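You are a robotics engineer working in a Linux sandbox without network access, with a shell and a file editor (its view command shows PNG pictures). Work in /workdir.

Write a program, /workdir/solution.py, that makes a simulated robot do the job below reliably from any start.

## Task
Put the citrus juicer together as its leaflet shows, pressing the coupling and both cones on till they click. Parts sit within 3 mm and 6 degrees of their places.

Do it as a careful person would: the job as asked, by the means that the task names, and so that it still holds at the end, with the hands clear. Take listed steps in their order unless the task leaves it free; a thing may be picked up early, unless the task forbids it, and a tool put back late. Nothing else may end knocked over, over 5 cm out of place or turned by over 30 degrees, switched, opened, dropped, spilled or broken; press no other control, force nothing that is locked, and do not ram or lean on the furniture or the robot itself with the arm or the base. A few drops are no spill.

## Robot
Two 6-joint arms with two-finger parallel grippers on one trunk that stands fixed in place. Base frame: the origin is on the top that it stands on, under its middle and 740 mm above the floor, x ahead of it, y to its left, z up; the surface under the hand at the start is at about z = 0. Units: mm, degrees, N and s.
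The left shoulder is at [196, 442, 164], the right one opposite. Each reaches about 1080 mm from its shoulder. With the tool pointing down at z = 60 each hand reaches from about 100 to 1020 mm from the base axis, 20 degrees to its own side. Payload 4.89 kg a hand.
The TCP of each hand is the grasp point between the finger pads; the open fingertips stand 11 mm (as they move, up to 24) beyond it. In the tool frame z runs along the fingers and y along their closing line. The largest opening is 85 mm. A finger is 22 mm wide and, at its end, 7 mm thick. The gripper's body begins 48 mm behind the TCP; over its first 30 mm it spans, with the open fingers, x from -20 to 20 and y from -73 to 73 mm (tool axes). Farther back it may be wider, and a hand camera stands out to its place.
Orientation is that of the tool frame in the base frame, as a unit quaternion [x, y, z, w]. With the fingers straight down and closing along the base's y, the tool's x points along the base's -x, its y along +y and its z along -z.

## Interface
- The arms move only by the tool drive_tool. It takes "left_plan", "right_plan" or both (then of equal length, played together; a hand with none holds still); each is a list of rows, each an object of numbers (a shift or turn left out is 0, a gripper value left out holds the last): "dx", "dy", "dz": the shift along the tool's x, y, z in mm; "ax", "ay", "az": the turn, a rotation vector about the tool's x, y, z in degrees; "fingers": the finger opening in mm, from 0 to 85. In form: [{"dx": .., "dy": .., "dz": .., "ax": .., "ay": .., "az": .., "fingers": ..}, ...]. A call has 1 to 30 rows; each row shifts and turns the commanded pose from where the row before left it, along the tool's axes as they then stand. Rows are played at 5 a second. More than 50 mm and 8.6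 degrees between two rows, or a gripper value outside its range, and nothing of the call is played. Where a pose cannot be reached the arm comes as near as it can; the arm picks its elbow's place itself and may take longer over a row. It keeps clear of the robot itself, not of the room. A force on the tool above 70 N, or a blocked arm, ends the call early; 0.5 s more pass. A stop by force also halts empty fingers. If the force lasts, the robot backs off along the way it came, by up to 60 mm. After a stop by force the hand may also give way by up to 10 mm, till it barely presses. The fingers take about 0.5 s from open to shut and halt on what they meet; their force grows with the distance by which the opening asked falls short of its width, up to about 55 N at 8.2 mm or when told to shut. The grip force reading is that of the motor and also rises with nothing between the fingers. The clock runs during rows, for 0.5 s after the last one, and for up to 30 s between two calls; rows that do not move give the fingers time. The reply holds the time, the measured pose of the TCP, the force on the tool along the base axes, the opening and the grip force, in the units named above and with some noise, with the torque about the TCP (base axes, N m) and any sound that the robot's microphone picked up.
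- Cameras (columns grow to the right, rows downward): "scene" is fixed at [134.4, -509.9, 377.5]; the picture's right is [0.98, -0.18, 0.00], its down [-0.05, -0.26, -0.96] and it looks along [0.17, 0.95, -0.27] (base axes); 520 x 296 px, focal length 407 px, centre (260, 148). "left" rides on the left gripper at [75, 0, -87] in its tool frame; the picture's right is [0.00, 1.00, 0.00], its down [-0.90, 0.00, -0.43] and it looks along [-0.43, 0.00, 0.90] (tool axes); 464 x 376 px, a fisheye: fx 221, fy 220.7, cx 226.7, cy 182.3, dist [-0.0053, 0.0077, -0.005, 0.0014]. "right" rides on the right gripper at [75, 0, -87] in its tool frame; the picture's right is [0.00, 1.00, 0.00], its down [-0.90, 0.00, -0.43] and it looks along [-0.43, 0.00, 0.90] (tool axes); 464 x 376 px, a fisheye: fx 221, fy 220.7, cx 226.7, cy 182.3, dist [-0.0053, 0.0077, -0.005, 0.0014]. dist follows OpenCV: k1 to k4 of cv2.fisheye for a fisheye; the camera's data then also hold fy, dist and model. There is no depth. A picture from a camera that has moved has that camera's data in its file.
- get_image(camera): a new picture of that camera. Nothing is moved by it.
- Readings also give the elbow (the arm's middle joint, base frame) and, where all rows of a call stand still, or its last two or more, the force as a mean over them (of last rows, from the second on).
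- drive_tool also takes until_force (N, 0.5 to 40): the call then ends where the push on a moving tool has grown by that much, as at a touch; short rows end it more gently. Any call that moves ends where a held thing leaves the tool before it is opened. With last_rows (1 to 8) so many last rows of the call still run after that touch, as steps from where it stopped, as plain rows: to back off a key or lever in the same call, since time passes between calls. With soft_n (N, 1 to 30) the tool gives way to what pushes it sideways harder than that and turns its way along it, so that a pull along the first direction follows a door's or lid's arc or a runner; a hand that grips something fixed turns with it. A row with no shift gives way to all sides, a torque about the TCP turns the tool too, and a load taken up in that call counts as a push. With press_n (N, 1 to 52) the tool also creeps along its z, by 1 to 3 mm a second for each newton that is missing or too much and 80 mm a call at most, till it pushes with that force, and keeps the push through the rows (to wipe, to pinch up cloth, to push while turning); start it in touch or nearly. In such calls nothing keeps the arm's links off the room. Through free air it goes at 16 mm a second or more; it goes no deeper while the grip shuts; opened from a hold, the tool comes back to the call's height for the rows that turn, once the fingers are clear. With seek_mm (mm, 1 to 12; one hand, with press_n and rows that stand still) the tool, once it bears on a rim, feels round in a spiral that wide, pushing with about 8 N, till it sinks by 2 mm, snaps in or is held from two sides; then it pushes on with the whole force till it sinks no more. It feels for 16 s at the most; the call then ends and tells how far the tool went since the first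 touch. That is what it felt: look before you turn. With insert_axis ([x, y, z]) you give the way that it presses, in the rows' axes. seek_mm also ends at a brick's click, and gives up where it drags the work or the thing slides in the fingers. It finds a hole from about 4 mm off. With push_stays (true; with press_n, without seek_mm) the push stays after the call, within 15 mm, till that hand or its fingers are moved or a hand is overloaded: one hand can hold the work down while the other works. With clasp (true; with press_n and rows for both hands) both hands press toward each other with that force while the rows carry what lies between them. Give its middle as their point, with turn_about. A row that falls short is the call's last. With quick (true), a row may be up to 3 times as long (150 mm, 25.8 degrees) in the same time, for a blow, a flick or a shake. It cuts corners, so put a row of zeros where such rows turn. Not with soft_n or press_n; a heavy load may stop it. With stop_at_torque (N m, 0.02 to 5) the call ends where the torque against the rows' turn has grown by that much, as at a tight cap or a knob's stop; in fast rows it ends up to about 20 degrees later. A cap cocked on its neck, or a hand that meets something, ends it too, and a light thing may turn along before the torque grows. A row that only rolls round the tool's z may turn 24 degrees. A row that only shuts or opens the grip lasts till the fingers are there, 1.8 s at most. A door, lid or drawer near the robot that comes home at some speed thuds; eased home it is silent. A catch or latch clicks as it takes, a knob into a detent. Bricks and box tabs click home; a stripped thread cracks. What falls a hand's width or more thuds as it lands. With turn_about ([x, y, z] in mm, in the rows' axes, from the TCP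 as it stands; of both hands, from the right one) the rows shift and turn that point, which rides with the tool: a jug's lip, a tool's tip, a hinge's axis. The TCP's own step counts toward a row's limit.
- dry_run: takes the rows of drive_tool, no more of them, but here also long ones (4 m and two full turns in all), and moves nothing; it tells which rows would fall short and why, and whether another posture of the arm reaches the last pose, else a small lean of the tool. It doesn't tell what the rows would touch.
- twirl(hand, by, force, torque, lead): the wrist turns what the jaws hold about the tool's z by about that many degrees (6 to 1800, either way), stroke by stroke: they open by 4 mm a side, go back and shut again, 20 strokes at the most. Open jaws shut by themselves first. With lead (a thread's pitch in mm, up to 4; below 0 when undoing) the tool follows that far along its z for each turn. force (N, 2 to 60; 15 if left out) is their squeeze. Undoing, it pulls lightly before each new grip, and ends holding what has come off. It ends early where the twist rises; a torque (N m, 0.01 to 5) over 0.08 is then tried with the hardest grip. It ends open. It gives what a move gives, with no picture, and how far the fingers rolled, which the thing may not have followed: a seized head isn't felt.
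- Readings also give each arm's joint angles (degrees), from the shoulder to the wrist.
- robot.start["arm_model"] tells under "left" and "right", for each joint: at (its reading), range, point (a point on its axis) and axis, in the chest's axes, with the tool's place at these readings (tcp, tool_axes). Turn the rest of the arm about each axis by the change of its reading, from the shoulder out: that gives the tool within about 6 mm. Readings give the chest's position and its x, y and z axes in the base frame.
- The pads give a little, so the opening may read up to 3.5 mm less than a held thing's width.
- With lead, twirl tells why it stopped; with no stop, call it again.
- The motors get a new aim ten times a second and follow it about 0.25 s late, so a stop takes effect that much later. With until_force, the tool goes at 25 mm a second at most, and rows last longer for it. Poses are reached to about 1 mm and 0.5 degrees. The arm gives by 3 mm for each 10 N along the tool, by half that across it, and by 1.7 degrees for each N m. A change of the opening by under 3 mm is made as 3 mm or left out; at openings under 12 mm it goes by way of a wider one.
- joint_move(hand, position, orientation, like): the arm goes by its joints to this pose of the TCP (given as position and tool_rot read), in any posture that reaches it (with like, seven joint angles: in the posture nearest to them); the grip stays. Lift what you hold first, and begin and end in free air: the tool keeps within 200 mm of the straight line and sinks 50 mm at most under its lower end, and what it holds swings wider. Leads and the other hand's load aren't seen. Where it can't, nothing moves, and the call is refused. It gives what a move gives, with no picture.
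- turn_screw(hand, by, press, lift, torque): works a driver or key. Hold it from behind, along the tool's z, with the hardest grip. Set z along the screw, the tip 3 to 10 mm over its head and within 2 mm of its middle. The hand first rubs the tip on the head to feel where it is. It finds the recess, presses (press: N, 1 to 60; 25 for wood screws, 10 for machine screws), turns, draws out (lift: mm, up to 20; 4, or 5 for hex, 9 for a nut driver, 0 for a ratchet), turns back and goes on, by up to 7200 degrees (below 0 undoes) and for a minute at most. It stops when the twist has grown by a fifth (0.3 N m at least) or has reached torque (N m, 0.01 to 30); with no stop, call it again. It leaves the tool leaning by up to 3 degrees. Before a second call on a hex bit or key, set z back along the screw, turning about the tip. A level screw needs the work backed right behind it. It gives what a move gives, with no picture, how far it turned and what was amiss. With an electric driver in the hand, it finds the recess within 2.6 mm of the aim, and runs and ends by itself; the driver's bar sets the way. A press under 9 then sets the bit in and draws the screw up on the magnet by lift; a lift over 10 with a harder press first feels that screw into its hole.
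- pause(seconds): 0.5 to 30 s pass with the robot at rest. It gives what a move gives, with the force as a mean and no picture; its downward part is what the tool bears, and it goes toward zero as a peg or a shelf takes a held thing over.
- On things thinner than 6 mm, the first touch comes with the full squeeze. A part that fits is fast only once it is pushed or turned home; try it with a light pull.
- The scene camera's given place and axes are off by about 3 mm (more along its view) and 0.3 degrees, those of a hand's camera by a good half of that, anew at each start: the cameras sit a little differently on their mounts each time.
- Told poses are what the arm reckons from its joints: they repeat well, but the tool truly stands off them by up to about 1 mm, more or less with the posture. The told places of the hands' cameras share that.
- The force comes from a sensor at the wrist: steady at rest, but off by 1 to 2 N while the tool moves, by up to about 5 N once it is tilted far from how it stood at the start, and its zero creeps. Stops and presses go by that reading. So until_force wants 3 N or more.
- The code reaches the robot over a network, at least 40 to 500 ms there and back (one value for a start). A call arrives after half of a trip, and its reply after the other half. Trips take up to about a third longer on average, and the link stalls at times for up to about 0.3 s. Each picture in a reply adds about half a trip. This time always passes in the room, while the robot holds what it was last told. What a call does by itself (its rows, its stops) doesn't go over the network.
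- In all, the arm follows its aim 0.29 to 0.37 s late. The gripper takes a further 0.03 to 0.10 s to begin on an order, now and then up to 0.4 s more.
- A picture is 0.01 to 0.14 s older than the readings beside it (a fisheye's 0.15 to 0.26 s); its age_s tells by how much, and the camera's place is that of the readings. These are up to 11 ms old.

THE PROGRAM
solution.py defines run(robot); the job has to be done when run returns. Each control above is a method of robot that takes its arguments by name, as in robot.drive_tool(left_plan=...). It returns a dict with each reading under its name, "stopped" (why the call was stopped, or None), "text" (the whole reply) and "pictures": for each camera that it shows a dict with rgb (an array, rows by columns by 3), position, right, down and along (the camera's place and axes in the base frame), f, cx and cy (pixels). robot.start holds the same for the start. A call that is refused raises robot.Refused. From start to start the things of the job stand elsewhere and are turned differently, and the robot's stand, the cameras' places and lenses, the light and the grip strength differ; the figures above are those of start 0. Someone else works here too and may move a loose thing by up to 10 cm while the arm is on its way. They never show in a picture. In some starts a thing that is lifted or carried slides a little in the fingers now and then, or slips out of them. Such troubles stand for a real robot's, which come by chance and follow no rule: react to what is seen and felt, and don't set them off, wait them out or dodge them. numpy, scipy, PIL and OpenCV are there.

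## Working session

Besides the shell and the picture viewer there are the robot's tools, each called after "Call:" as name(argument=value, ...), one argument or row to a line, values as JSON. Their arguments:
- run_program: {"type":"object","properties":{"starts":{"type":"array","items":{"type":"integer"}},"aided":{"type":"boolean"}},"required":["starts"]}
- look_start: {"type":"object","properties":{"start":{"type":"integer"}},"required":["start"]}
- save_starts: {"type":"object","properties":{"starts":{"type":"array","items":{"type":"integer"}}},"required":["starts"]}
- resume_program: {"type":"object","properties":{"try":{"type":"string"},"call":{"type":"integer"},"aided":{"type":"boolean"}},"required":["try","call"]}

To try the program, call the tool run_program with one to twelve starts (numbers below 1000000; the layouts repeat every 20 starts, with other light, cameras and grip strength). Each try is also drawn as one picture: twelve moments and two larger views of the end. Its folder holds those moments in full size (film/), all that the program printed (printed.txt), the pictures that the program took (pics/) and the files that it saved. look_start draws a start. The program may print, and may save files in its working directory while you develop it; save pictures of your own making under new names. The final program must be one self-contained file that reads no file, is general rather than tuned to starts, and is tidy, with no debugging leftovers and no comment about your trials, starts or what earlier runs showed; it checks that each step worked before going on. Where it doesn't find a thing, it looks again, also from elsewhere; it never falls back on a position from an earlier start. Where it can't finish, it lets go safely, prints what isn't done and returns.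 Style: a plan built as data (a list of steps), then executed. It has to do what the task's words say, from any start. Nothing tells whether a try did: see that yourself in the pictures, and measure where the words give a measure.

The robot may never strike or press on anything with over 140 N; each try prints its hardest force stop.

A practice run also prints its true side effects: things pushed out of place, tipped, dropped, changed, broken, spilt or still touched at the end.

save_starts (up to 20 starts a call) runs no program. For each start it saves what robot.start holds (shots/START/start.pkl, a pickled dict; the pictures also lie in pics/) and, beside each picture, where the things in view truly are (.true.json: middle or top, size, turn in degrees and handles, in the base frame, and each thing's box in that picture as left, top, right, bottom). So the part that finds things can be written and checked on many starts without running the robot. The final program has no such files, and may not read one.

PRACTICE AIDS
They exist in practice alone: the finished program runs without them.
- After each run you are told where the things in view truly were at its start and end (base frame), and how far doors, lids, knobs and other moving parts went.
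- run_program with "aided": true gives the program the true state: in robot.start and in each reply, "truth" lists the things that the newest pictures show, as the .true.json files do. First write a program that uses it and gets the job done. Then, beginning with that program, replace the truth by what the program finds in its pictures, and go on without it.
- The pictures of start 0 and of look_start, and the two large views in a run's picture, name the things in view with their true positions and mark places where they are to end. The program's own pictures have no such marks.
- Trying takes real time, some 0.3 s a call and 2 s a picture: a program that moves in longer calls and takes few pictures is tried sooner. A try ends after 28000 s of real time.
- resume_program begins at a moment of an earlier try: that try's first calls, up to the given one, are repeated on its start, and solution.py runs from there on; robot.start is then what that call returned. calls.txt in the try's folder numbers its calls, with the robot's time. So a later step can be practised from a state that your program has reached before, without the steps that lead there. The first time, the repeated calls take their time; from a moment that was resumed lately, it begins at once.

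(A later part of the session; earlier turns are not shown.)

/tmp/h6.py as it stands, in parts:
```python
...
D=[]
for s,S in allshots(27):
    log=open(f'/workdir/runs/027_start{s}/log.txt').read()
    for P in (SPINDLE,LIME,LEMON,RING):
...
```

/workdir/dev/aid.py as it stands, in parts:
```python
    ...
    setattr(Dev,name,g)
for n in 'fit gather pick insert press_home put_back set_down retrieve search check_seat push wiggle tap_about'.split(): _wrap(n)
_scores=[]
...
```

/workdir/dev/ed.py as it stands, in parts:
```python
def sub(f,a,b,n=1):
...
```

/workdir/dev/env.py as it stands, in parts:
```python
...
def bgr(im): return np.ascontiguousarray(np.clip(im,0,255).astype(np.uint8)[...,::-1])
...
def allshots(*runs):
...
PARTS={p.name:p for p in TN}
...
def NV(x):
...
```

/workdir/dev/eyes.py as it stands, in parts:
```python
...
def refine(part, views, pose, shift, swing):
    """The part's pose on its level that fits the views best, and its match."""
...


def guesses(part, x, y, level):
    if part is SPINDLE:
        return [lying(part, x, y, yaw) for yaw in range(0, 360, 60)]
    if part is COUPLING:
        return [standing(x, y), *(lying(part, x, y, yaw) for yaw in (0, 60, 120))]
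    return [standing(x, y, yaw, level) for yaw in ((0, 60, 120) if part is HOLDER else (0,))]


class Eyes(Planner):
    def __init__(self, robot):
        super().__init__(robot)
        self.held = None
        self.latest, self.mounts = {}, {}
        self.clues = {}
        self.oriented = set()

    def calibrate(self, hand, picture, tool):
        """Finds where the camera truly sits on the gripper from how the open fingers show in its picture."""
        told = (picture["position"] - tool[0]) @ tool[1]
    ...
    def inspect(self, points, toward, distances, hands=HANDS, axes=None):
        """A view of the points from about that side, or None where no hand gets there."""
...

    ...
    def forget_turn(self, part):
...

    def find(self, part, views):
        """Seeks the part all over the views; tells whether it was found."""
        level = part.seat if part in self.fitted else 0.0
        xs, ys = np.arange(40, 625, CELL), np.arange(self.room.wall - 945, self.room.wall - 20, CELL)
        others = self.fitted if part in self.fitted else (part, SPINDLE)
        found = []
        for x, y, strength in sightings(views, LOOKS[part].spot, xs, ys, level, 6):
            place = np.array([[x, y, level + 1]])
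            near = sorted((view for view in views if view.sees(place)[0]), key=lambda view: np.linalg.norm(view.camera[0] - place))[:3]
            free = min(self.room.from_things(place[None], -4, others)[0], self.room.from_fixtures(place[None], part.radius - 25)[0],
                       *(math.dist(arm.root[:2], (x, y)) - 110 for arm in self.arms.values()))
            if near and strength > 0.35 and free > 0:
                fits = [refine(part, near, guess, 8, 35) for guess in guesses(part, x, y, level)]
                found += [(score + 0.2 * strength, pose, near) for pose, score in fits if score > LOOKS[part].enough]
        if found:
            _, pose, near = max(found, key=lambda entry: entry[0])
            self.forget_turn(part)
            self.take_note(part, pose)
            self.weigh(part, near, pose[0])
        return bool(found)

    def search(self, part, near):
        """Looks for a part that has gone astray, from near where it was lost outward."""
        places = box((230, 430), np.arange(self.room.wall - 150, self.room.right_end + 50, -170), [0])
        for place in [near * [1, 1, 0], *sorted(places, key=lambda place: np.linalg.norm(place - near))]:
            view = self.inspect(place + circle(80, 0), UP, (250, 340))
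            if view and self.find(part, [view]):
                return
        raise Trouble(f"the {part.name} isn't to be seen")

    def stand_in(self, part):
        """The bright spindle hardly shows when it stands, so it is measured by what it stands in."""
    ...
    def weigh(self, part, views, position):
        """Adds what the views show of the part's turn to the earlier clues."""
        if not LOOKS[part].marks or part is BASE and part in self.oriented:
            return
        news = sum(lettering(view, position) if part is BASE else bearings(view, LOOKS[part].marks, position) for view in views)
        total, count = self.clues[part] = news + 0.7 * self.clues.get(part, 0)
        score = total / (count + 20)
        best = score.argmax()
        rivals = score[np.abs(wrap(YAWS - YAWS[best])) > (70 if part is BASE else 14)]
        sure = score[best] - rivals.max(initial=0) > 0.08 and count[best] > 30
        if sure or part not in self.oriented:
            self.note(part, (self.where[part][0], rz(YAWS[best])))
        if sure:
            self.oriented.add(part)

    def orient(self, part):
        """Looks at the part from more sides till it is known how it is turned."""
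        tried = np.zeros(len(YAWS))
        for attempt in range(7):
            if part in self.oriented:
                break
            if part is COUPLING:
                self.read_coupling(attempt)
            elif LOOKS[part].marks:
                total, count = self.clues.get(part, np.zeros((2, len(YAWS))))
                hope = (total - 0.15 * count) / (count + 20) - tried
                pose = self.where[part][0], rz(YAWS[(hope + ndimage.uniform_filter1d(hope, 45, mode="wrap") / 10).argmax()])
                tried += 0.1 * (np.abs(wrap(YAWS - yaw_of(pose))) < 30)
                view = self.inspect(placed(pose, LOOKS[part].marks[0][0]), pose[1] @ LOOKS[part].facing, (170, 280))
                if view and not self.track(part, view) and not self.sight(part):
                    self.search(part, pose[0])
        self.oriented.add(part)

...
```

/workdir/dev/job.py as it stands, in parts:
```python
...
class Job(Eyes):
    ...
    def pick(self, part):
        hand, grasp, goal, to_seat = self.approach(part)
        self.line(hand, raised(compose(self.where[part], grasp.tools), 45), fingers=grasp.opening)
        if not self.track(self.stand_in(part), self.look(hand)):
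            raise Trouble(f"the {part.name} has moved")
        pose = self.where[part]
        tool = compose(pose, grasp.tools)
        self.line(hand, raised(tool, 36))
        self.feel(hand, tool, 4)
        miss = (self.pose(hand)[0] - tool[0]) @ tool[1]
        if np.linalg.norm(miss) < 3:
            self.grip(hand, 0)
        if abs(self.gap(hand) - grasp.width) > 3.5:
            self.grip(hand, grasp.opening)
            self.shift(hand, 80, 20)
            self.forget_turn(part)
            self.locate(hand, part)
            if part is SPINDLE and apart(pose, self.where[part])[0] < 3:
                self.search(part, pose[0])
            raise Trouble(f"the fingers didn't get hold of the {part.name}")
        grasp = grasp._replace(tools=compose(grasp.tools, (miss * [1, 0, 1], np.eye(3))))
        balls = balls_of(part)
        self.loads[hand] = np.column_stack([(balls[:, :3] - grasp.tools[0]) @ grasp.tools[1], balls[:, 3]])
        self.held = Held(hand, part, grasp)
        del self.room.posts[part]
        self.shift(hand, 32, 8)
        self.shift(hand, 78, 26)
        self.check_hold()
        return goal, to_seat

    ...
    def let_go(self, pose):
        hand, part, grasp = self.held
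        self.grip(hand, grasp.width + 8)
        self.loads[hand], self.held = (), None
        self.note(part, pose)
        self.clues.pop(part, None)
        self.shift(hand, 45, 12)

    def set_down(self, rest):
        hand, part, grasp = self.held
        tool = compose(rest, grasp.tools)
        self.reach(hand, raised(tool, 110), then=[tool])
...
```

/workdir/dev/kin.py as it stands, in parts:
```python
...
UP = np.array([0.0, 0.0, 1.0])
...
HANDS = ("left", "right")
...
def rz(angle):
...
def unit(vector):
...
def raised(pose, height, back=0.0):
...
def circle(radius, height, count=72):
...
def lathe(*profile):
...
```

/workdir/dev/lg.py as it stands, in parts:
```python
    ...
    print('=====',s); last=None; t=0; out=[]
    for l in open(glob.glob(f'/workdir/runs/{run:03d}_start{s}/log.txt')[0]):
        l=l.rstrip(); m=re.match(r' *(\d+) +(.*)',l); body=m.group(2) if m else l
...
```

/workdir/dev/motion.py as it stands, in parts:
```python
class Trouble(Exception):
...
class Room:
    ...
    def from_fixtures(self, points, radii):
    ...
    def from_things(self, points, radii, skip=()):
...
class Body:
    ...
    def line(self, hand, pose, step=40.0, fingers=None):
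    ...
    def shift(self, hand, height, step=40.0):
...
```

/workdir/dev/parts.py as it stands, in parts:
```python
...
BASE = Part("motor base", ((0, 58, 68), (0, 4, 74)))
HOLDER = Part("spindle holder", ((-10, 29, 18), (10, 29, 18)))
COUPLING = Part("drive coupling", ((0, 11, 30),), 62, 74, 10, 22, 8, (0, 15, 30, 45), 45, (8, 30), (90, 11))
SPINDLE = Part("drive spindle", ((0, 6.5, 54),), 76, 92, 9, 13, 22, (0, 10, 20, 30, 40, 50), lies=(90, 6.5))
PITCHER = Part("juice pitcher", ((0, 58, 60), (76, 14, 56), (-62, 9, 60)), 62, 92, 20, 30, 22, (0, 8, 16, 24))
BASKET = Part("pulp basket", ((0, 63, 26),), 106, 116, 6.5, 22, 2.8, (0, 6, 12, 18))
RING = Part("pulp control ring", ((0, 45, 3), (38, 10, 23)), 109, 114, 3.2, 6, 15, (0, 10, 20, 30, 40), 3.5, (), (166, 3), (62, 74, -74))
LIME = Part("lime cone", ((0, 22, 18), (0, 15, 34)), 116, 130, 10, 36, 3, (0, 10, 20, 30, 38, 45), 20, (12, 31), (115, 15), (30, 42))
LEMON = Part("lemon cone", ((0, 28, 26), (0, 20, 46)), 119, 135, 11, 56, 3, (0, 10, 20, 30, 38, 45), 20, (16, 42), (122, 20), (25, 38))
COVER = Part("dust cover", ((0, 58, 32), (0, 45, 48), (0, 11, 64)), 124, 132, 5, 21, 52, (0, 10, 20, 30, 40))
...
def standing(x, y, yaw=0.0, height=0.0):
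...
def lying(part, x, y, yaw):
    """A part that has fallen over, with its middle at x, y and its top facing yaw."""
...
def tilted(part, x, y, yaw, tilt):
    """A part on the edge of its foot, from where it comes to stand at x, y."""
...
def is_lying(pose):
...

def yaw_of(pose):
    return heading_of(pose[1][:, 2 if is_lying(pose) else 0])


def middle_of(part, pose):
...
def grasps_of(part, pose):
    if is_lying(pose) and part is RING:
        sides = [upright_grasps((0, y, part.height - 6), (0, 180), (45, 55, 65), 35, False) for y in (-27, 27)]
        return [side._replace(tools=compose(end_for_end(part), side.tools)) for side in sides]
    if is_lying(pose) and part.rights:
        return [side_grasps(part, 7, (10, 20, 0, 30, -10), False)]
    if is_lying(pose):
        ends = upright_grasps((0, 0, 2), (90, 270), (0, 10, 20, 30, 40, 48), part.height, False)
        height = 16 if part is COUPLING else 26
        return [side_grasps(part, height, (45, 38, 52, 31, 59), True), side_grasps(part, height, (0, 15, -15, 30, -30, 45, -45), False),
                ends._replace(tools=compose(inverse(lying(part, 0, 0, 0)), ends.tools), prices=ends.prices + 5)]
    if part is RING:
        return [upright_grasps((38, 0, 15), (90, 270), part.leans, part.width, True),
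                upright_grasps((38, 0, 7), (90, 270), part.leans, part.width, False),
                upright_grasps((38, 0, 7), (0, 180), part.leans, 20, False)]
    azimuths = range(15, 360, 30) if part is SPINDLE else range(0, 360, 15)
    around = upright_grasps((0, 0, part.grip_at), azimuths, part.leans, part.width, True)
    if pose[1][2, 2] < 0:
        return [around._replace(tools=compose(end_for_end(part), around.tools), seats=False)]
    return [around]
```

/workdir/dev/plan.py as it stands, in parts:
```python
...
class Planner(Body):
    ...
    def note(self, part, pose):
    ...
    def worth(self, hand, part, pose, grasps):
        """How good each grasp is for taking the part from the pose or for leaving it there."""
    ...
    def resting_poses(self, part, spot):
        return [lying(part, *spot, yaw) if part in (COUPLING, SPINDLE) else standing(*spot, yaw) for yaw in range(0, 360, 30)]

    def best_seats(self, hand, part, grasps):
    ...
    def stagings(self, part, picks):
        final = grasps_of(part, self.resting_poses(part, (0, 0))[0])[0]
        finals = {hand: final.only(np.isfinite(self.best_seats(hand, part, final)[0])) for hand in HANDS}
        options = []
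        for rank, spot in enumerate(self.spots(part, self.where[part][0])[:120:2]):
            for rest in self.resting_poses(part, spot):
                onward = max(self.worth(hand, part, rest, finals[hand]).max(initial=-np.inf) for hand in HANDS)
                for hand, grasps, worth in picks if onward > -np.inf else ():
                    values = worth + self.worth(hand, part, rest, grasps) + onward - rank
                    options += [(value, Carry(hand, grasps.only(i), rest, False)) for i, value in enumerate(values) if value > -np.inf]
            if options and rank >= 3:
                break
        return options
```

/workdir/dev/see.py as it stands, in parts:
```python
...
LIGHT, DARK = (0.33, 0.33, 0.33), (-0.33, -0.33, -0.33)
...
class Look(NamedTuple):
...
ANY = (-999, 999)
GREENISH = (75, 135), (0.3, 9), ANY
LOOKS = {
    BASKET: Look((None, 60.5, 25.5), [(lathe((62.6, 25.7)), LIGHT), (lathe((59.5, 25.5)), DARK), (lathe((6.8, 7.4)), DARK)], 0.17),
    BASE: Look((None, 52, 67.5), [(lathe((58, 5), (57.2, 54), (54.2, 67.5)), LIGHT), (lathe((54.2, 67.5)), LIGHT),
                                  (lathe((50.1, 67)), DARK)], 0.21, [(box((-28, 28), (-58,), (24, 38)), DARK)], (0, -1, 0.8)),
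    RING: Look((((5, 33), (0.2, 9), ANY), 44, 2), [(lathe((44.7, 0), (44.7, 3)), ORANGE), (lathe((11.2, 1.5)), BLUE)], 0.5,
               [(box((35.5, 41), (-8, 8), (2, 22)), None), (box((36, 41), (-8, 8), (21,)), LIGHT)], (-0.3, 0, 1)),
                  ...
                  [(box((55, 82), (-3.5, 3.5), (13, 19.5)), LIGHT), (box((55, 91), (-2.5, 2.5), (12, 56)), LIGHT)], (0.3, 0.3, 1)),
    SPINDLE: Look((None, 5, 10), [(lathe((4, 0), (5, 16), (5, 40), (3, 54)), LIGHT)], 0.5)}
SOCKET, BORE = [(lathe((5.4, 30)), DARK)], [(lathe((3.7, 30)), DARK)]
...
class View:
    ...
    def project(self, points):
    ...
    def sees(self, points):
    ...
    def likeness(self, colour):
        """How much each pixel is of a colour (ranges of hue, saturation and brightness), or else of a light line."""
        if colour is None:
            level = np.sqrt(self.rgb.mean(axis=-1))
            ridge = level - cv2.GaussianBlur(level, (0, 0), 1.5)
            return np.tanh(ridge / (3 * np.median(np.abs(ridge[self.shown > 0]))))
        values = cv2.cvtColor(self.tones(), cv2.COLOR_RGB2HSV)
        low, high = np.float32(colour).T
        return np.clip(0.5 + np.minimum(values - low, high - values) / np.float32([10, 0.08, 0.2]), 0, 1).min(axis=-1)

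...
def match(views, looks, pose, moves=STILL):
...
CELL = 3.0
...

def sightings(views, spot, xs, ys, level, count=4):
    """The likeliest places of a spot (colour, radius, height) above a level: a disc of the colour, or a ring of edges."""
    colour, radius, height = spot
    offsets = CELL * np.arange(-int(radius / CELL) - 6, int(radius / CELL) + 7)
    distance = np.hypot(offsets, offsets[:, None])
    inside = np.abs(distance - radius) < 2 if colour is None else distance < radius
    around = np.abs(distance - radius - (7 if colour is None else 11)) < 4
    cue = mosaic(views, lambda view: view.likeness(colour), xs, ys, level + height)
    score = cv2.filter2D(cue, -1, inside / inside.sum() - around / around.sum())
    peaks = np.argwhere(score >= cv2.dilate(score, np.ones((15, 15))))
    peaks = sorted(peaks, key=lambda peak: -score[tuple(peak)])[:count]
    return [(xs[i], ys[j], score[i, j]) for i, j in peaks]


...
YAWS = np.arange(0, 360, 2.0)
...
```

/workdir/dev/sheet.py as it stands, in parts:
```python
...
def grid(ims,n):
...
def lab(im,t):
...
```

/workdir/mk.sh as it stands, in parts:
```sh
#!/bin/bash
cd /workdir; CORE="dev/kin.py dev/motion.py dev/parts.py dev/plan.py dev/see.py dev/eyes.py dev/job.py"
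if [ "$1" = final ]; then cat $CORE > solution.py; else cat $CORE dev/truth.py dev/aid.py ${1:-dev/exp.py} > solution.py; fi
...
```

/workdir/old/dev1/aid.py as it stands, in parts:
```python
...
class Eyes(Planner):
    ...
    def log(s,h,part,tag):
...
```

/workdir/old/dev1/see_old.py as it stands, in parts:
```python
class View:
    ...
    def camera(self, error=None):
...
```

```bash
cd /workdir && cat dev/ed.py && python3 - <<'E'
exec(open('/workdir/dev/ed.py').read())
sub('see.py','''    SPINDLE: Look((None, 5, 10), [(lathe((4, 0), (5, 16), (5, 40), (3, 54)), LIGHT)], 0.5)}''',
'''    SPINDLE: Look((GLINTING, 20, 7), [(lathe((5, 0), (5.4, 18), (5.4, 40)), LIGHT), (lathe((2.8, 18), (2.8, 54)), LIGHT)], 0.24)}''')
sub('see.py','''GREENISH = (75, 135), (0.3, 9), ANY
''','''GREENISH = (75, 135), (0.3, 9), ANY
GLINTING = "bare metal, which has no colour of its own but strong contrasts"
''')
sub('see.py','''        if colour is None:
            level = np.sqrt(self.rgb.mean(axis=-1))
''','''        if colour is GLINTING:
            level = np.log(self.rgb.mean(axis=-1) + 5)
            return 1.7 * np.tanh(10 * np.abs(cv2.GaussianBlur(level, (0, 0), 0.7) - cv2.GaussianBlur(level, (0, 0), 4)))
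        if colour is None:
            level = np.sqrt(self.rgb.mean(axis=-1))
''')
sub('see.py','''def sightings(views, spot, xs, ys, level, count=4):
    """The likeliest places of a spot (colour, radius, height) above a level: a disc of the colour, or a ring of edges."""''',
'''def sightings(views, spot, xs, ys, level):
    """The likely places of a spot (colour, radius, height) above a level: a disc of the colour, or a ring of edges."""''')
sub('see.py','''    peaks = np.argwhere(score >= cv2.dilate(score, np.ones((15, 15))))
    peaks = sorted(peaks, key=lambda peak: -score[tuple(peak)])[:count]
    return [(xs[i], ys[j], score[i, j]) for i, j in peaks]
''','''    peaks = np.argwhere(score >= np.maximum(cv2.dilate(score, np.ones((15, 15))), 0.35))
    return sorted(((score[i, j], np.array([xs[i], ys[j], level + 1])) for i, j in peaks), key=lambda entry: -entry[0])
''')
sub('eyes.py','''def guesses(part, x, y, level):
    if part is SPINDLE:
        return [lying(part, x, y, yaw) for yaw in range(0, 360, 60)]
    if part is COUPLING:
        return [standing(x, y), *(lying(part, x, y, yaw) for yaw in (0, 60, 120))]
    return [standing(x, y, yaw, level) for yaw in ((0, 60, 120) if part is HOLDER else (0,))]
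''','''def guesses(part, x, y, level, may_lie):
    upright = {HOLDER: (0, 60, 120), SPINDLE: ()}.get(part, (0,))
    fallen = range(0, 180 if part is COUPLING else 360, 60) if may_lie and not level else ()
    return [*(standing(x, y, yaw, level) for yaw in upright), *(lying(part, x, y, yaw) for yaw in fallen)]
''')
sub('eyes.py','''        self.oriented = set()

''','''        self.oriented = set()
        self.may_lie = {COUPLING, SPINDLE}

''')
sub('eyes.py','''        others = self.fitted if part in self.fitted else (part, SPINDLE)
        found = []
        for x, y, strength in sightings(views, LOOKS[part].spot, xs, ys, level, 6):
            place = np.array([[x, y, level + 1]])
            near = sorted((view for view in views if view.sees(place)[0]), key=lambda view: np.linalg.norm(view.camera[0] - place))[:3]
            free = min(self.room.from_things(place[None], -4, others)[0], self.room.from_fixtures(place[None], part.radius - 25)[0],
                       *(math.dist(arm.root[:2], (x, y)) - 110 for arm in self.arms.values()))
            if near and strength > 0.35 and free > 0:
                fits = [refine(part, near, guess, 8, 35) for guess in guesses(part, x, y, level)]
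                found += [(score + 0.2 * strength, pose, near) for pose, score in fits if score > LOOKS[part].enough]
''','''        found = []
        for strength, place in [entry for entry in sightings(views, LOOKS[part].spot, xs, ys, level) if self.is_free(entry[1], part)][:5]:
            near = sorted((view for view in views if view.sees(place[None])[0]), key=lambda view: math.dist(view.camera[0], place))[:3]
            fits = [refine(part, near, guess, 8, 35) for guess in guesses(part, *place[:2], level, part in self.may_lie) if near]
            found += [(score + 0.2 * strength, pose, near) for pose, score in fits if score > LOOKS[part].enough]
''')
sub('eyes.py','''    def find(self, part, views):
''','''    def is_free(self, place, part):
        others = self.fitted if part in self.fitted else (part, SPINDLE)
        return min(self.room.from_things(place[None, None], -4, others)[0], self.room.from_fixtures(place[None, None], part.radius - 25)[0],
                   *(math.dist(arm.root[:2], place[:2]) - 110 for arm in self.arms.values())) > 0

    def find(self, part, views):
''')
sub('eyes.py','''            if view and self.find(part, [view]):
                return
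        raise Trouble(f"the {part.name} isn't to be seen")
''','''            if view and self.find(part, [view]) and (not self.needs_examining(part) or self.examine(part)):
                return
        raise Trouble(f"the {part.name} isn't to be seen")

    def needs_examining(self, part):
        return part in self.may_lie - {COUPLING} and self.stand_in(part) is part and self.where[part][0][2] < COUPLING.seat

    def examine(self, part):
        """Looks at a fallen part from three sides to see how it has come to rest; tells whether it is there."""
        around = middle_of(part, self.where[part]) + circle(30, 0)
        views = [view for side in (0, 120, 240) if (view := self.inspect(around, UP + 0.45 * rz(side)[:, 0], (140, 200)))]
        found = len(views) > 1 and self.find(part, views)
        if found and (is_lying(self.where[part]) or not LOOKS[part].marks):
            self.oriented.add(part)
        return found
''')
sub('eyes.py','''        if not LOOKS[part].marks or part is BASE and part in self.oriented:
''','''        if not LOOKS[part].marks or is_lying(self.where[part]) or part is BASE and part in self.oriented:
''')
sub('eyes.py','''        tried = np.zeros(len(YAWS))
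        for attempt in range(7):
''','''        if part not in self.oriented and self.needs_examining(part) and not self.examine(part):
            self.search(part, self.where[part][0])
        tried = np.zeros(len(YAWS))
        for attempt in range(7):
''')
sub('parts.py','''def yaw_of(pose):''','''def is_toppled(part, pose):
    return bool(part.rights) and is_lying(pose)


def yaw_of(pose):''')
sub('parts.py','''    if is_lying(pose) and part is RING:''','''    if is_toppled(part, pose) and part is RING:''')
sub('parts.py','''    if is_lying(pose) and part.rights:''','''    if is_toppled(part, pose):''')
sub('plan.py','''        return [lying(part, *spot, yaw) if part in (COUPLING, SPINDLE) else standing(*spot, yaw) for yaw in range(0, 360, 30)]
''','''        yaws = range(0, 360, 30)
        if is_toppled(part, self.where[part]):
            return [tilted(part, *spot, yaw, tilt) for tilt in part.rights for yaw in yaws]
        return [lying(part, *spot, yaw) if part in (COUPLING, SPINDLE) else standing(*spot, yaw) for yaw in yaws]
''')
sub('plan.py','''                onward = max(self.worth(hand, part, rest, finals[hand]).max(initial=-np.inf) for hand in HANDS)
''','''                onward = 0 if is_toppled(part, rest) else max(self.worth(hand, part, rest, finals[hand]).max(initial=-np.inf) for hand in HANDS)
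''')
sub('job.py','''        self.clues.pop(part, None)
        self.shift(hand, 45, 12)
''','''        self.clues.pop(part, None)
        if is_toppled(part, pose):
            self.lost.add(part)
            self.line(hand, raised(self.aims[hand], 0, 55), 6)
        self.shift(hand, 45, 12)
''')
sub('job.py','''        self.forget_turn(part)
        if part is SPINDLE and np''','''        self.forget_turn(part)
        if part.lies:
            self.may_lie.add(part)
        if part is SPINDLE and np''')
E
sed -i "s/'fit gather pick insert press_home put_back set_down retrieve search check_seat push wiggle tap_about'/'fit gather pick insert press_home put_back set_down retrieve search check_seat push wiggle tap_about examine'/" dev/aid.py
cat > dev/truth.py <<'E'

TN={BASE:'juicer motor base',HOLDER:'spindle holder',**{p:p.name for p in (COUPLING,SPINDLE,PITCHER,BASKET,RING,LIME,LEMON,COVER)}}
LOOSE=(COUPLING,SPINDLE,PITCHER,BASKET,RING,LIME,LEMON,COVER)
def truepose(T,part):
    t=T[TN[part]]; c=np.array(t['centre'],float)
    if part.lies and abs(t['tilt']-part.lies[0])<(45 if part.lies[0]==90 else 10): return lying(part,c[0],c[1],t['yaw'])
    if part is PITCHER: c-=9.4*rz(t['yaw'])[:,0]
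    z=c[2]-part.height/2
    if abs(z)<1.1: z=0
    return standing(c[0],c[1],t['yaw'],z)
E
cat /tmp/g2.py | head -40; cat /tmp/t11.py
```

```text
def sub(f,a,b,n=1):
    f='/workdir/dev/'+f; s=open(f).read(); assert s.count(a)==n,(f,a,s.count(a)); open(f,'w').write(s.replace(a,b))
exec(open('/tmp/g1.py').read().replace('__main__','x').replace("ORDER=[s[2] for s in PLAN[1:]]",""))
W={0:806,5:1007,9:1052,1:554,10:551,11:857,2:551,3:851,4:752,6:647,7:548,8:551,12:551,13:551,14:953,15:650,16:857,17:854,18:551,19:953}
if __name__=='__main__':
  for s,S in sorted(allshots(9,10,11),key=lambda e:e[0]):
    J,T=world(s,S); J.room.wall=W[s]; J.room.leaflet=(540,W[s]-455); J.room.right_end=W[s]-960
    for p in TN:
        if p is not SPINDLE: J.take_note(p,truepose(T,p))
    t0=time.time(); row=[]
    for p in ORDER[3:]:
        if not J.ahead(p).picks(p):
            c=J.choose(p); row.append(f'GATHER {p.name} {c.hand} {c.goal[0].round()}'); J.note(p,c.goal)
    for p in ORDER[1:]:
        for k in range(4):
            try: c=J.choose(p)
            except Trouble as e: row.append(str(e)); break
            t=compose(J.where[p],c.grasp.tools); row.append(c.hand[0]+('' if c.to_seat else '*')+'%.0f'%np.degrees(np.arccos(min(1,-t[1][2,2])))); J.note(p,c.goal)
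            if c.to_seat: break
        J.fitted.append(p)
    print(s,{h:round(v) for h,v in J.cutoffs.items() if v>-999},' '.join(row),'%.0fs'%(time.time()-t0),flush=True)
exec(open('/workdir/dev/env.py').read())
class Fake:
    start=_start
    def pause(s,seconds): return s.x['state']
    def get_image(s,camera): return {'pictures':{camera:s.x['pic']}}
for s,S in allshots(9,10,11,21):
    X=[x for x in S if x['tag']=='survey']; T={}
    for x in X: T.update(x['truth'])
    R=Fake(); E=Eyes(R); views=[]; t0=time.time()
    for x in X:
        R.x=x; views.append(E.look(x['hand'])); edge,sc=bench_edge(views)
        E.room.wall=edge+10 if sc>0.3 else max(E.room.wall,x['state'][x['hand']+'_position'][1]+330)
    f,m,sc=leaflet_place(views,E.room.wall-10); E.room.leaflet=(f,m); E.room.right_end=E.room.wall-960
    out=[]
    for p in LOOKS:
        if p is SPINDLE: continue
        if not E.find(p,views): out.append(p.name+' MISSING'); continue
        t=truepose(T,p); d=np.linalg.norm(middle_of(p,E.where[p])-middle_of(p,t))
        if d>5: out.append('%s off %.0f'%(p.name,d))
        if p in (RING,PITCHER,BASE):
            a=wrap(yaw_of(E.where[p])-yaw_of(t))
            if p in E.oriented and abs(a)>2.5 or p not in E.oriented and p is not BASE: out.append('%s yaw %.0f %s'%(p.name,a,p in E.oriented))
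    print(s,'wall',E.room.wall,[E.mounts[h].round(1) for h in HANDS],out,'%.1fs'%(time.time()-t0),flush=True)
```

```bash
cd /workdir && cat /tmp/g1.py | head -20; (python3 /tmp/t11.py > /tmp/t11.out 2>&1 &) ; cat > /tmp/h11.py <<'E'
exec(open('/tmp/h6.py').read().split("if __name__")[0])
class Fake: start=_start
for s,S in allshots(27):
    log=open(f'/workdir/runs/027_start{s}/log.txt').read()
    m=re.search(r'wall (\S+) leaflet \((?:np.float64\()?([\d.]+)\)?, (?:np.float64\()?([\d.-]+)',log); wall,f,mid=map(float,m.groups())
    for P in (SPINDLE,LIME,LEMON,RING):
        X=[x for x in S if x['tag'].startswith('fallen:'+P.name)]
        if not X: continue
        E=Eyes(Fake()); E.room.wall=wall; E.room.leaflet=(f,mid); E.room.right_end=wall-960; E.may_lie.add(P)
        for n,q in X[0]['where'].items():
            if n!=P.name: E.note(PARTS[n],q)
        t=X[-1]['truth'][P.name]; row=[]
        for views in (X[:1],X[1:]):
            t0=time.time(); ok=E.find(P,[NV(x) for x in views])
            row.append('%s %s yaw %.0f %s %.1fs'%(ok,(middle_of(P,E.where[P])-t['centre']).round(1),yaw_of(E.where[P]),is_lying(E.where[P]),time.time()-t0) if ok else 'NO')
        print(s,P.name,t['yaw'],t['tilt'],' | '.join(row))
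E
python3 /tmp/h11.py; sleep 45; cat /tmp/t11.out
```

```text
exec(open('/workdir/dev/env.py').read())
class Fake: pass
ORDER=[s[2] for s in PLAN[1:]]
def world(s,S):
    X=[x for x in S if x['tag']=='survey']; T={}
    for x in S[::-1]: T.update(x['truth'])
    R=Fake(); R.start=pickle.load(open(f'/workdir/shots/{s}/start.pkl','rb')); J=Job(R)
    return J,T
if __name__=='__main__':
  for s,S in sorted(allshots(9,10,11),key=lambda e:e[0]):
    J,T=world(s,S); b=truepose(T,BASE); 
    row=[]
    for upto in (2,3,4,8):
        J.room.posts={}; J.note(BASE,b)
        for p in ORDER[:upto]: J.note(p,standing(*b[0][:2],yaw_of(b),p.seat))
        for h in HANDS:
            q=np.array([[a,0,55,55,90,0] for a in range(-170,171,2)],float)
            g=J.arms[h].balls(q,85)[1]; c=J.room.from_things(*g)
            bad=q[c<0,0]
            if len(bad): row.append(f'{upto}:{h[0]} {bad.min():.0f}..{bad.max():.0f}')
15 drive spindle -105.0 90 True [143.5 199.9  -0.5] yaw -70 True 0.5s | True [-0.3  0.5 -0.5] yaw 166 True 2.9s
15 lemon cone -167.0 124 True [-1.2 -1.   0. ] yaw -116 True 0.4s | True [-0.5 -0.6  0. ] yaw -116 True 2.6s
16 drive spindle 165.0 90 True [ 262.8 -183.4   -0.5] yaw 98 True 0.4s | True [ 0.4 -0.3 -0.5] yaw 75 True 2.8s
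16 lime cone -56.0 115 True [-0.5  0.3 -0. ] yaw -17 True 0.1s | True [-0.8  0.3  0. ] yaw -17 True 1.6s
16 lemon cone -39.0 121 True [ 0.1 -0.2 -0. ] yaw 22 True 0.3s | True [0.1 0.2 0. ] yaw 22 True 3.0s
16 pulp control ring -155.0 166 True [-0.3  1.7  0. ] yaw -170 True 0.4s | True [-0.5  1.   0. ] yaw -161 True 4.6s
17 drive spindle -13.0 90 True [ 1.1  0.6 -0.5] yaw -105 True 0.6s | True [ 0.9 -1.2 -0.5] yaw -103 True 1.7s
17 lemon cone -106.0 123 True [ 0.7 -0.5 -0. ] yaw 49 True 0.3s | True [ 0.8  0.3 -0. ] yaw 50 True 3.1s
17 pulp control ring 74.0 166 True [ 0.1 -0.7  0. ] yaw 60 True 0.5s | True [ 0.  -0.6  0. ] yaw 69 True 6.7s
18 drive spindle -15.0 90 True [-198.   146.7   -0.5] yaw 15 True 0.6s | True [ 0.1  0.4 -0.5] yaw -105 True 2.3s
18 pulp control ring -48.0 166 True [ 0.9 -2.   0. ] yaw -62 True 0.4s | True [ 0.2 -1.4  0. ] yaw -51 True 6.6s
0 wall 806.0 [array([ 76.3,   1.4, -89.3]), array([ 76.9,   0.9, -90.4])] [] 2.6s
5 wall 1007.0 [array([ 75.8,  -1.1, -90.7]), array([ 75.5,   0.7, -88.9])] [] 2.6s
9 wall 1052.0 [array([ 77.5,   0.9, -92.9]), array([ 74.4,  -0.1, -86.7])] ['juice pitcher yaw 130 False'] 2.5s
1 wall 554.0 [array([ 74.4,   0.4, -87.8]), array([ 76.3,   0.7, -87.3])] [] 1.8s
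10 wall 551.0 [array([ 76.3,   0.6, -89.4]), array([ 73.8,   1.3, -88.4])] ['pulp control ring yaw -1 False'] 1.6s
11 wall 857.0 [array([ 74.6,  -0.5, -84.2]), array([ 75.5,  -1. , -89.2])] [] 2.1s
2 wall 551.0 [array([ 77.2,   0.8, -90. ]), array([ 72.7,   1.2, -88.4])] [] 1.7s
3 wall 851.0 [array([ 73.7,   0.5, -86.5]), array([ 73.4,   0.6, -86.1])] [] 2.3s
4 wall 752.0 [array([ 72.9,   0.9, -87.7]), array([ 73.3,   0.5, -90.4])] [] 2.7s
6 wall 647.0 [array([ 75.2,   2.8, -88.9]), array([ 74. ,  -0.8, -89.4])] ['pulp basket off 5'] 2.2s
7 wall 548.0 [array([ 76.6,  -0.3, -90.9]), array([ 76.1,   1.2, -91.3])] [] 2.1s
8 wall 551.0 [array([ 75.4,   1.7, -91.4]), array([ 76.7,   1.2, -88.6])] [] 2.0s
12 wall 551.0 [array([ 75.1,   0.9, -87.1]), array([ 73. ,   0.8, -88.6])] [] 2.1s
13 wall 551.0 [array([ 77.1,   0.5, -89.4]), array([ 73.6,   1.1, -89.4])] [] 1.9s
14 wall 953.0 [array([ 75.4,   0.6, -85.9]), array([ 72.9,   1.2, -88.2])] [] 2.8s
15 wall 650.0 [array([ 76.2,   1.1, -88.8]), array([ 75.9,   0.8, -89.8])] [] 2.2s
16 wall 857.0 [array([ 73.6,   0.6, -88.1]), array([ 73.4,   2.6, -86.9])] [] 2.3s
17 wall 854.0 [array([ 77.1,   0.7, -90.1]), array([ 74.7,   1.2, -85.1])] [] 2.4s
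18 wall 551.0 [array([ 72.3,   1.8, -85.2]), array([ 74.2,   0. , -87.3])] [] 2.2s
19 wall 953.0 [array([ 75.8,   1. , -89.8]), array([ 72.7,   0.1, -85.8])] [] 2.9s
20 wall 809.0 [array([ 74.9,  -0.9, -90.2]), array([ 73.2,   1. , -87.9])] ['dust cover off 6'] 2.7s
22 wall 551.0 [array([ 75. ,   0.4, -87. ]), array([ 72.8,   2.1, -88.6])] [] 2.3s
23 wall 857.0 [array([ 73. ,   1.4, -88.9]), array([ 73.9,  -1. , -87.3])] [] 3.1s
24 wall 752.0 [array([ 75. ,   1.6, -87. ]), array([ 76. ,  -1.2, -87.3])] [] 2.7s
25 wall 1007.0 [array([ 75.2,  -0.1, -88. ]), array([ 76.5,   1.5, -88.8])] [] 2.9s
26 wall 653.0 [array([ 76.3,   2.4, -90.8]), array([ 74.4,   0.5, -86.1])] [] 2.2s
27 wall 551.0 [array([ 73.3,  -1. , -86. ]), array([ 74.3,   2.5, -91.1])] ['juice pitcher yaw 1 False'] 1.8s
28 wall 551.0 [array([ 74.8,   1.1, -86.3]), array([ 73.3,   1.7, -89.9])] [] 1.9s
29 wall 1052.0 [array([ 75.7,  -0.8, -89.3]), array([ 77.1,   0.1, -91.5])] ['juice pitcher yaw 134 False'] 2.6s
31 wall 854.0 [array([ 74.8,  -0.2, -88.5]), array([ 74.3,  -0.5, -89.9])] [] 2.5s
32 wall 554.0 [array([ 75.5,   0.1, -87.9]), array([ 75.1,   0.2, -88. ])] [] 1.7s
37 wall 854.0 [array([ 74.4,  -1. , -87.2]), array([ 75.2,  -0.3, -89.9])] [] 2.4s
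```

```bash
cd /workdir && cat > /tmp/h12.py <<'E'
exec(open('/tmp/h6.py').read().split("if __name__")[0])
class Fake: start=_start
ims=[]
for s,S in allshots(27):
    log=open(f'/workdir/runs/027_start{s}/log.txt').read()
    m=re.search(r'wall (\S+) leaflet \((?:np.float64\()?([\d.]+)\)?, (?:np.float64\()?([\d.-]+)',log); wall,f,mid=map(float,m.groups())
    P=SPINDLE
    X=[x for x in S if x['tag'].startswith('fallen:'+P.name)]
    E=Eyes(Fake()); E.room.wall=wall; E.room.leaflet=(f,mid); E.room.right_end=wall-960; E.may_lie.add(P)
    for n,q in X[0]['where'].items():
        if n!=P.name: E.note(PARTS[n],q)
    t=X[-1]['truth'][P.name]; v=NV(X[0]); im=bgr(v.rgb); im[v.shown==0]//=2
    xs, ys = np.arange(40, 625, CELL), np.arange(wall - 945, wall - 20, CELL)
    for st,pl in [e for e in sightings([v],LOOKS[P].spot,xs,ys,0) if E.is_free(e[1],P)][:8]:
        pose,sc=max([refine(P,[v],g,8,35) for g in guesses(P,*pl[:2],0,True)],key=lambda e:e[1])
        print(s,(pl-t['centre']).round(),'%.2f %.2f'%(st,sc)); u=v.project(pl).astype(int); cv2.circle(im,tuple(u),14,(0,0,255),1); cv2.putText(im,'%.2f'%sc,tuple(u+10),0,0.4,(0,255,255))
    ims.append(im)
cv2.imwrite('v/a.png',grid(ims,2))
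E
python3 /tmp/h12.py
```

```text
15 [ 6.  1. -6.] 0.70 0.35
15 [258.   1.  -6.] 0.59 0.37
15 [255. -80.  -6.] 0.53 0.26
15 [255.  64.  -6.] 0.45 0.22
15 [135. 190.  -6.] 0.45 0.57
15 [-252.  -44.   -6.] 0.42 0.22
15 [-84. 307.  -6.] 0.40 0.10
15 [ 324. -110.   -6.] 0.37 0.40
16 [-120. -144.   -6.] 0.70 0.17
16 [261. -30.  -6.] 0.67 0.39
16 [ 264. -174.   -6.] 0.59 0.41
16 [ 183. -129.   -6.] 0.53 0.41
16 [ 261. -120.   -6.] 0.47 0.18
16 [-3. -6. -6.] 0.47 0.38
16 [195. -21.  -6.] 0.39 0.38
17 [219. -54.  -6.] 0.64 0.19
17 [234.  12.  -6.] 0.59 0.36
17 [ 0.  3. -6.] 0.55 0.38
17 [-213.  381.   -6.] 0.51 0.16
17 [-75. 309.  -6.] 0.41 0.13
17 [126.  60.  -6.] 0.40 0.28
18 [ -23. -252.   -6.] 0.82 0.11
18 [-173. -399.   -6.] 0.54 0.08
18 [ 1.  0. -6.] 0.49 0.28
18 [-185.  150.   -6.] 0.47 0.40
18 [-71. 186.  -6.] 0.46 0.08
18 [-68.  75.  -6.] 0.46 0.17
18 [-224.   45.   -6.] 0.44 0.38
18 [-221.  -84.   -6.] 0.42 0.09
```

View /workdir/v/a.png

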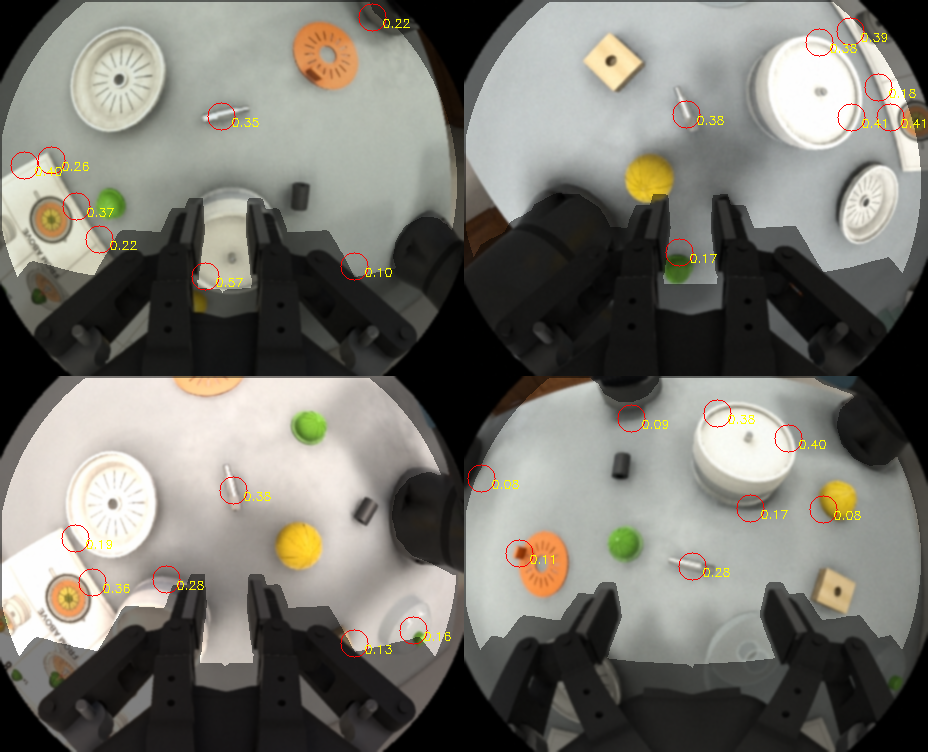

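```bash
cd /workdir && python3 - <<'E'
exec(open('/workdir/dev/ed.py').read())
sub('eyes.py','''    def is_free(self, place, part):
        others = self.fitted if part in self.fitted else (part, SPINDLE)
        return min(self.room.from_things(place[None, None], -4, others)[0], self.room.from_fixtures(place[None, None], part.radius - 25)[0],
                   *(math.dist(arm.root[:2], place[:2]) - 110 for arm in self.arms.values())) > 0
''','''    def witnesses(self, part, place, views):
        """The nearest views that would show the part at the place, if it could be there at all."""
        if (self.room.from_fixtures(place[None, None], max(part.radius - 25, 0))[0] < 0
                or any(math.dist(arm.root[:2], place[:2]) < 110 for arm in self.arms.values())):
            return []
        others = self.fitted if part in self.fitted else (part, SPINDLE)
        top, margin = (place, 6) if part is SPINDLE else (place + LOOKS[part].spot[2] * UP, -4)
        clear = [view for view in views if view.sees(place[None])[0]
                 and self.room.from_things(np.vstack([place, np.linspace(top, view.camera[0], 40)])[None], margin, others)[0] > 0]
        return sorted(clear, key=lambda view: math.dist(view.camera[0], place))[:3]
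''')
sub('eyes.py','''        found = []
        for strength, place in [entry for entry in sightings(views, LOOKS[part].spot, xs, ys, level) if self.is_free(entry[1], part)][:5]:
            near = sorted((view for view in views if view.sees(place[None])[0]), key=lambda view: math.dist(view.camera[0], place))[:3]
            fits = [refine(part, near, guess, 8, 35) for guess in guesses(part, *place[:2], level, part in self.may_lie) if near]
''','''        leads = [(strength, place, near) for strength, place in sightings(views, LOOKS[part].spot, xs, ys, level)
                 if (near := self.witnesses(part, place, views))]
        found = []
        for strength, place, near in leads[:5]:
            fits = [refine(part, near, guess, 8, 35) for guess in guesses(part, *place[:2], level, part in self.may_lie)]
''')
E
(python3 /tmp/t11.py > /tmp/t11.out 2>&1 &) ; python3 /tmp/h11.py | grep spindle; cat > /tmp/h13.py <<'E'
exec(open('/workdir/dev/env.py').read())
import re
class Fake: start=_start
ims=[];n=0
for run in (25,26):
  for s,S in allshots(run):
    log=open(f'/workdir/runs/{run:03d}_start{s}/log.txt').read()
    m=re.search(r'wall (\S+) leaflet \((?:np.float64\()?([\d.]+)\)?, (?:np.float64\()?([\d.-]+)',log); wall,f,mid=map(float,m.groups())
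    P=SPINDLE
    for x in [x for x in S if 'survey' not in x['tag'] and not x['held']][:14]:
        E=Eyes(Fake()); E.room.wall=wall; E.room.leaflet=(f,mid); E.room.right_end=wall-960
        for k,q in x['where'].items():
            if k!=P.name: E.note(PARTS[k],q)
        v=NV(x); n+=1
        if E.find(P,[v]):
            pose=E.where[P]; sc=match([v],LOOKS[P].outlines,pose)[0]
            im=bgr(v.rgb); im[v.shown==0]//=2; u=v.project(middle_of(P,pose)).astype(int); cv2.circle(im,tuple(u),14,(0,0,255),1); lab(im,'%d %.2f %s'%(s,sc,middle_of(P,pose).round())); ims.append(cv2.resize(im,None,fx=.7,fy=.7))
print(len(ims),n); cv2.imwrite('v/a.png',grid(ims[:20],5))
E
python3 /tmp/h13.py; cut -d']' -f3- /tmp/t11.out | tr '\n' ' '
```

```text
15 drive spindle -105.0 90 True [16.8 -5.3 -0.5] yaw 167 True 0.3s | True [-0.3  0.5 -0.5] yaw 166 True 2.4s
16 drive spindle 165.0 90 True [-0.4 -0.7 -0.5] yaw 75 True 0.2s | True [ 0.4 -0.3 -0.5] yaw 75 True 2.1s
17 drive spindle -13.0 90 True [ 1.1  0.6 -0.5] yaw -105 True 0.3s | True [ 0.9 -1.2 -0.5] yaw -103 True 1.5s
18 drive spindle -15.0 90 True [-1.4  1.1 -0.5] yaw -102 True 0.4s | True [ 0.1  0.4 -0.5] yaw -105 True 1.9s
44 196
)] [] 2.3s )] [] 2.7s )] ['juice pitcher yaw 130 False'] 2.6s )] [] 2.2s )] ['pulp control ring yaw -1 False'] 1.8s )] [] 2.4s )] [] 1.8s )] [] 2.3s )] [] 2.2s )] ['pulp basket off 5'] 2.0s )] [] 1.7s )] [] 2.0s )] [] 2.1s )] [] 2.2s )] [] 2.8s )] [] 2.2s )] [] 2.4s )] [] 2.6s )] [] 2.1s )] [] 2.9s )] ['dust cover off 6'] 2.4s )] [] 2.0s )] [] 2.8s )] [] 2.7s )] [] 3.0s )] [] 2.3s 
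```

View /workdir/v/a.png

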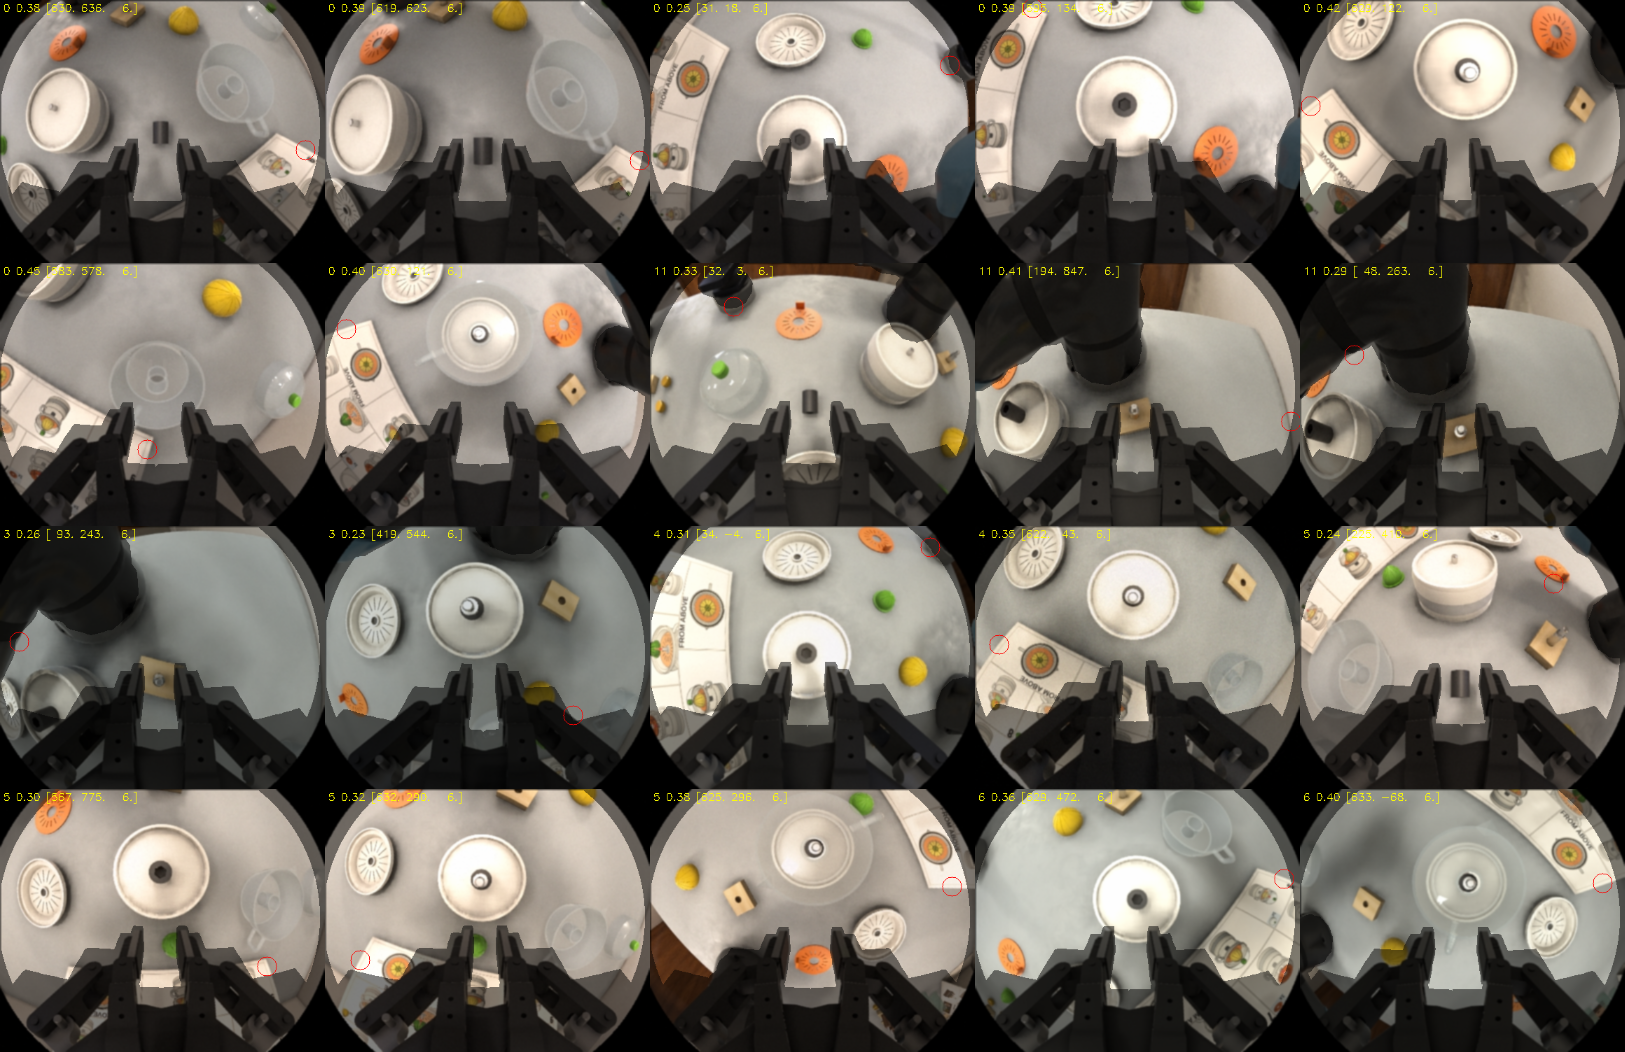

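```bash
cd /workdir && python3 - <<'E'
exec(open('/workdir/dev/ed.py').read())
s=open('/workdir/dev/eyes.py').read()
a=s.index('    def witnesses('); b=s.index('    def find(')
s=s[:a]+'''    def witnesses(self, part, place, views):
        """The nearest views that would show the part at the place, if it could be there at all."""
        others = self.fitted if part in self.fitted else (part, SPINDLE)
        margin, steep = (6, 0.7) if part is SPINDLE else (-4, 0)

        def shows(view):
            sightline = np.vstack([place, np.linspace(place + LOOKS[part].spot[2] * UP, view.camera[0], 40)])[None]
            return (view.sees(place[None])[0] and unit(view.camera[0] - place)[2] > steep
                    and min(self.room.from_things(sightline, margin, others), self.room.from_fixtures(sightline, margin)) > 0)

        if any(math.dist(foot[:2], place[:2]) < 110 for foot in (UP, *(arm.root for arm in self.arms.values()))):
            return []
        return sorted(filter(shows, views), key=lambda view: math.dist(view.camera[0], place))[:3]

'''+s[b:]
open('/workdir/dev/eyes.py','w').write(s)
E
(python3 /tmp/t11.py > /tmp/t11.out 2>&1 &) ; python3 /tmp/h11.py ; python3 /tmp/h13.py; sleep 20; cut -d']' -f3- /tmp/t11.out | tr '\n' ' '
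```

```text
15 drive spindle -105.0 90 True [16.8 -5.3 -0.5] yaw 167 True 0.2s | True [-0.3  0.5 -0.5] yaw 166 True 2.1s
15 lemon cone -167.0 124 True [-1.2 -1.   0. ] yaw -116 True 0.3s | True [-0.5 -0.6  0. ] yaw -116 True 2.8s
16 drive spindle 165.0 90 True [-0.4 -0.7 -0.5] yaw 75 True 0.2s | True [ 0.4 -0.3 -0.5] yaw 75 True 1.9s
16 lime cone -56.0 115 True [-0.5  0.3 -0. ] yaw -17 True 0.2s | True [-0.8  0.3  0. ] yaw -17 True 1.8s
16 lemon cone -39.0 121 True [ 0.1 -0.2 -0. ] yaw 22 True 0.3s | True [0.1 0.2 0. ] yaw 22 True 3.1s
16 pulp control ring -155.0 166 True [-0.3  1.7  0. ] yaw -170 True 0.4s | True [-0.5  1.   0. ] yaw -161 True 4.1s
17 drive spindle -13.0 90 True [ 1.1  0.6 -0.5] yaw -105 True 0.3s | True [ 0.9 -1.2 -0.5] yaw -103 True 1.4s
17 lemon cone -106.0 123 True [ 0.7 -0.5 -0. ] yaw 49 True 0.4s | True [ 0.8  0.3 -0. ] yaw 50 True 3.1s
17 pulp control ring 74.0 166 True [ 0.1 -0.7  0. ] yaw 60 True 0.5s | True [ 0.  -0.6  0. ] yaw 69 True 6.8s
18 drive spindle -15.0 90 True [-1.4  1.1 -0.5] yaw -102 True 0.2s | True [ 0.1  0.4 -0.5] yaw -105 True 1.6s
18 pulp control ring -48.0 166 True [ 0.9 -2.   0. ] yaw -62 True 0.5s | True [ 0.2 -1.4  0. ] yaw -51 True 6.5s
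3 196
)] [] 2.3s )] [] 2.8s )] ['juice pitcher yaw 130 False'] 2.4s )] [] 1.7s )] ['pulp control ring yaw -1 False'] 1.7s )] [] 2.1s )] [] 1.6s )] [] 2.0s )] [] 2.0s )] ['pulp basket off 5'] 2.3s )] [] 2.0s )] [] 2.1s )] [] 1.9s )] [] 1.9s )] [] 2.7s )] [] 2.1s )] [] 2.3s )] [] 2.5s )] [] 2.1s )] [] 2.7s )] ['dust cover off 6'] 2.4s )] [] 1.9s )] [] 2.7s )] [] 2.5s )] [] 3.1s )] [] 2.3s )] ['juice pitcher yaw 1 False'] 1.9s )] [] 2.0s )] ['juice pitcher yaw 134 False'] 2.7s 
```

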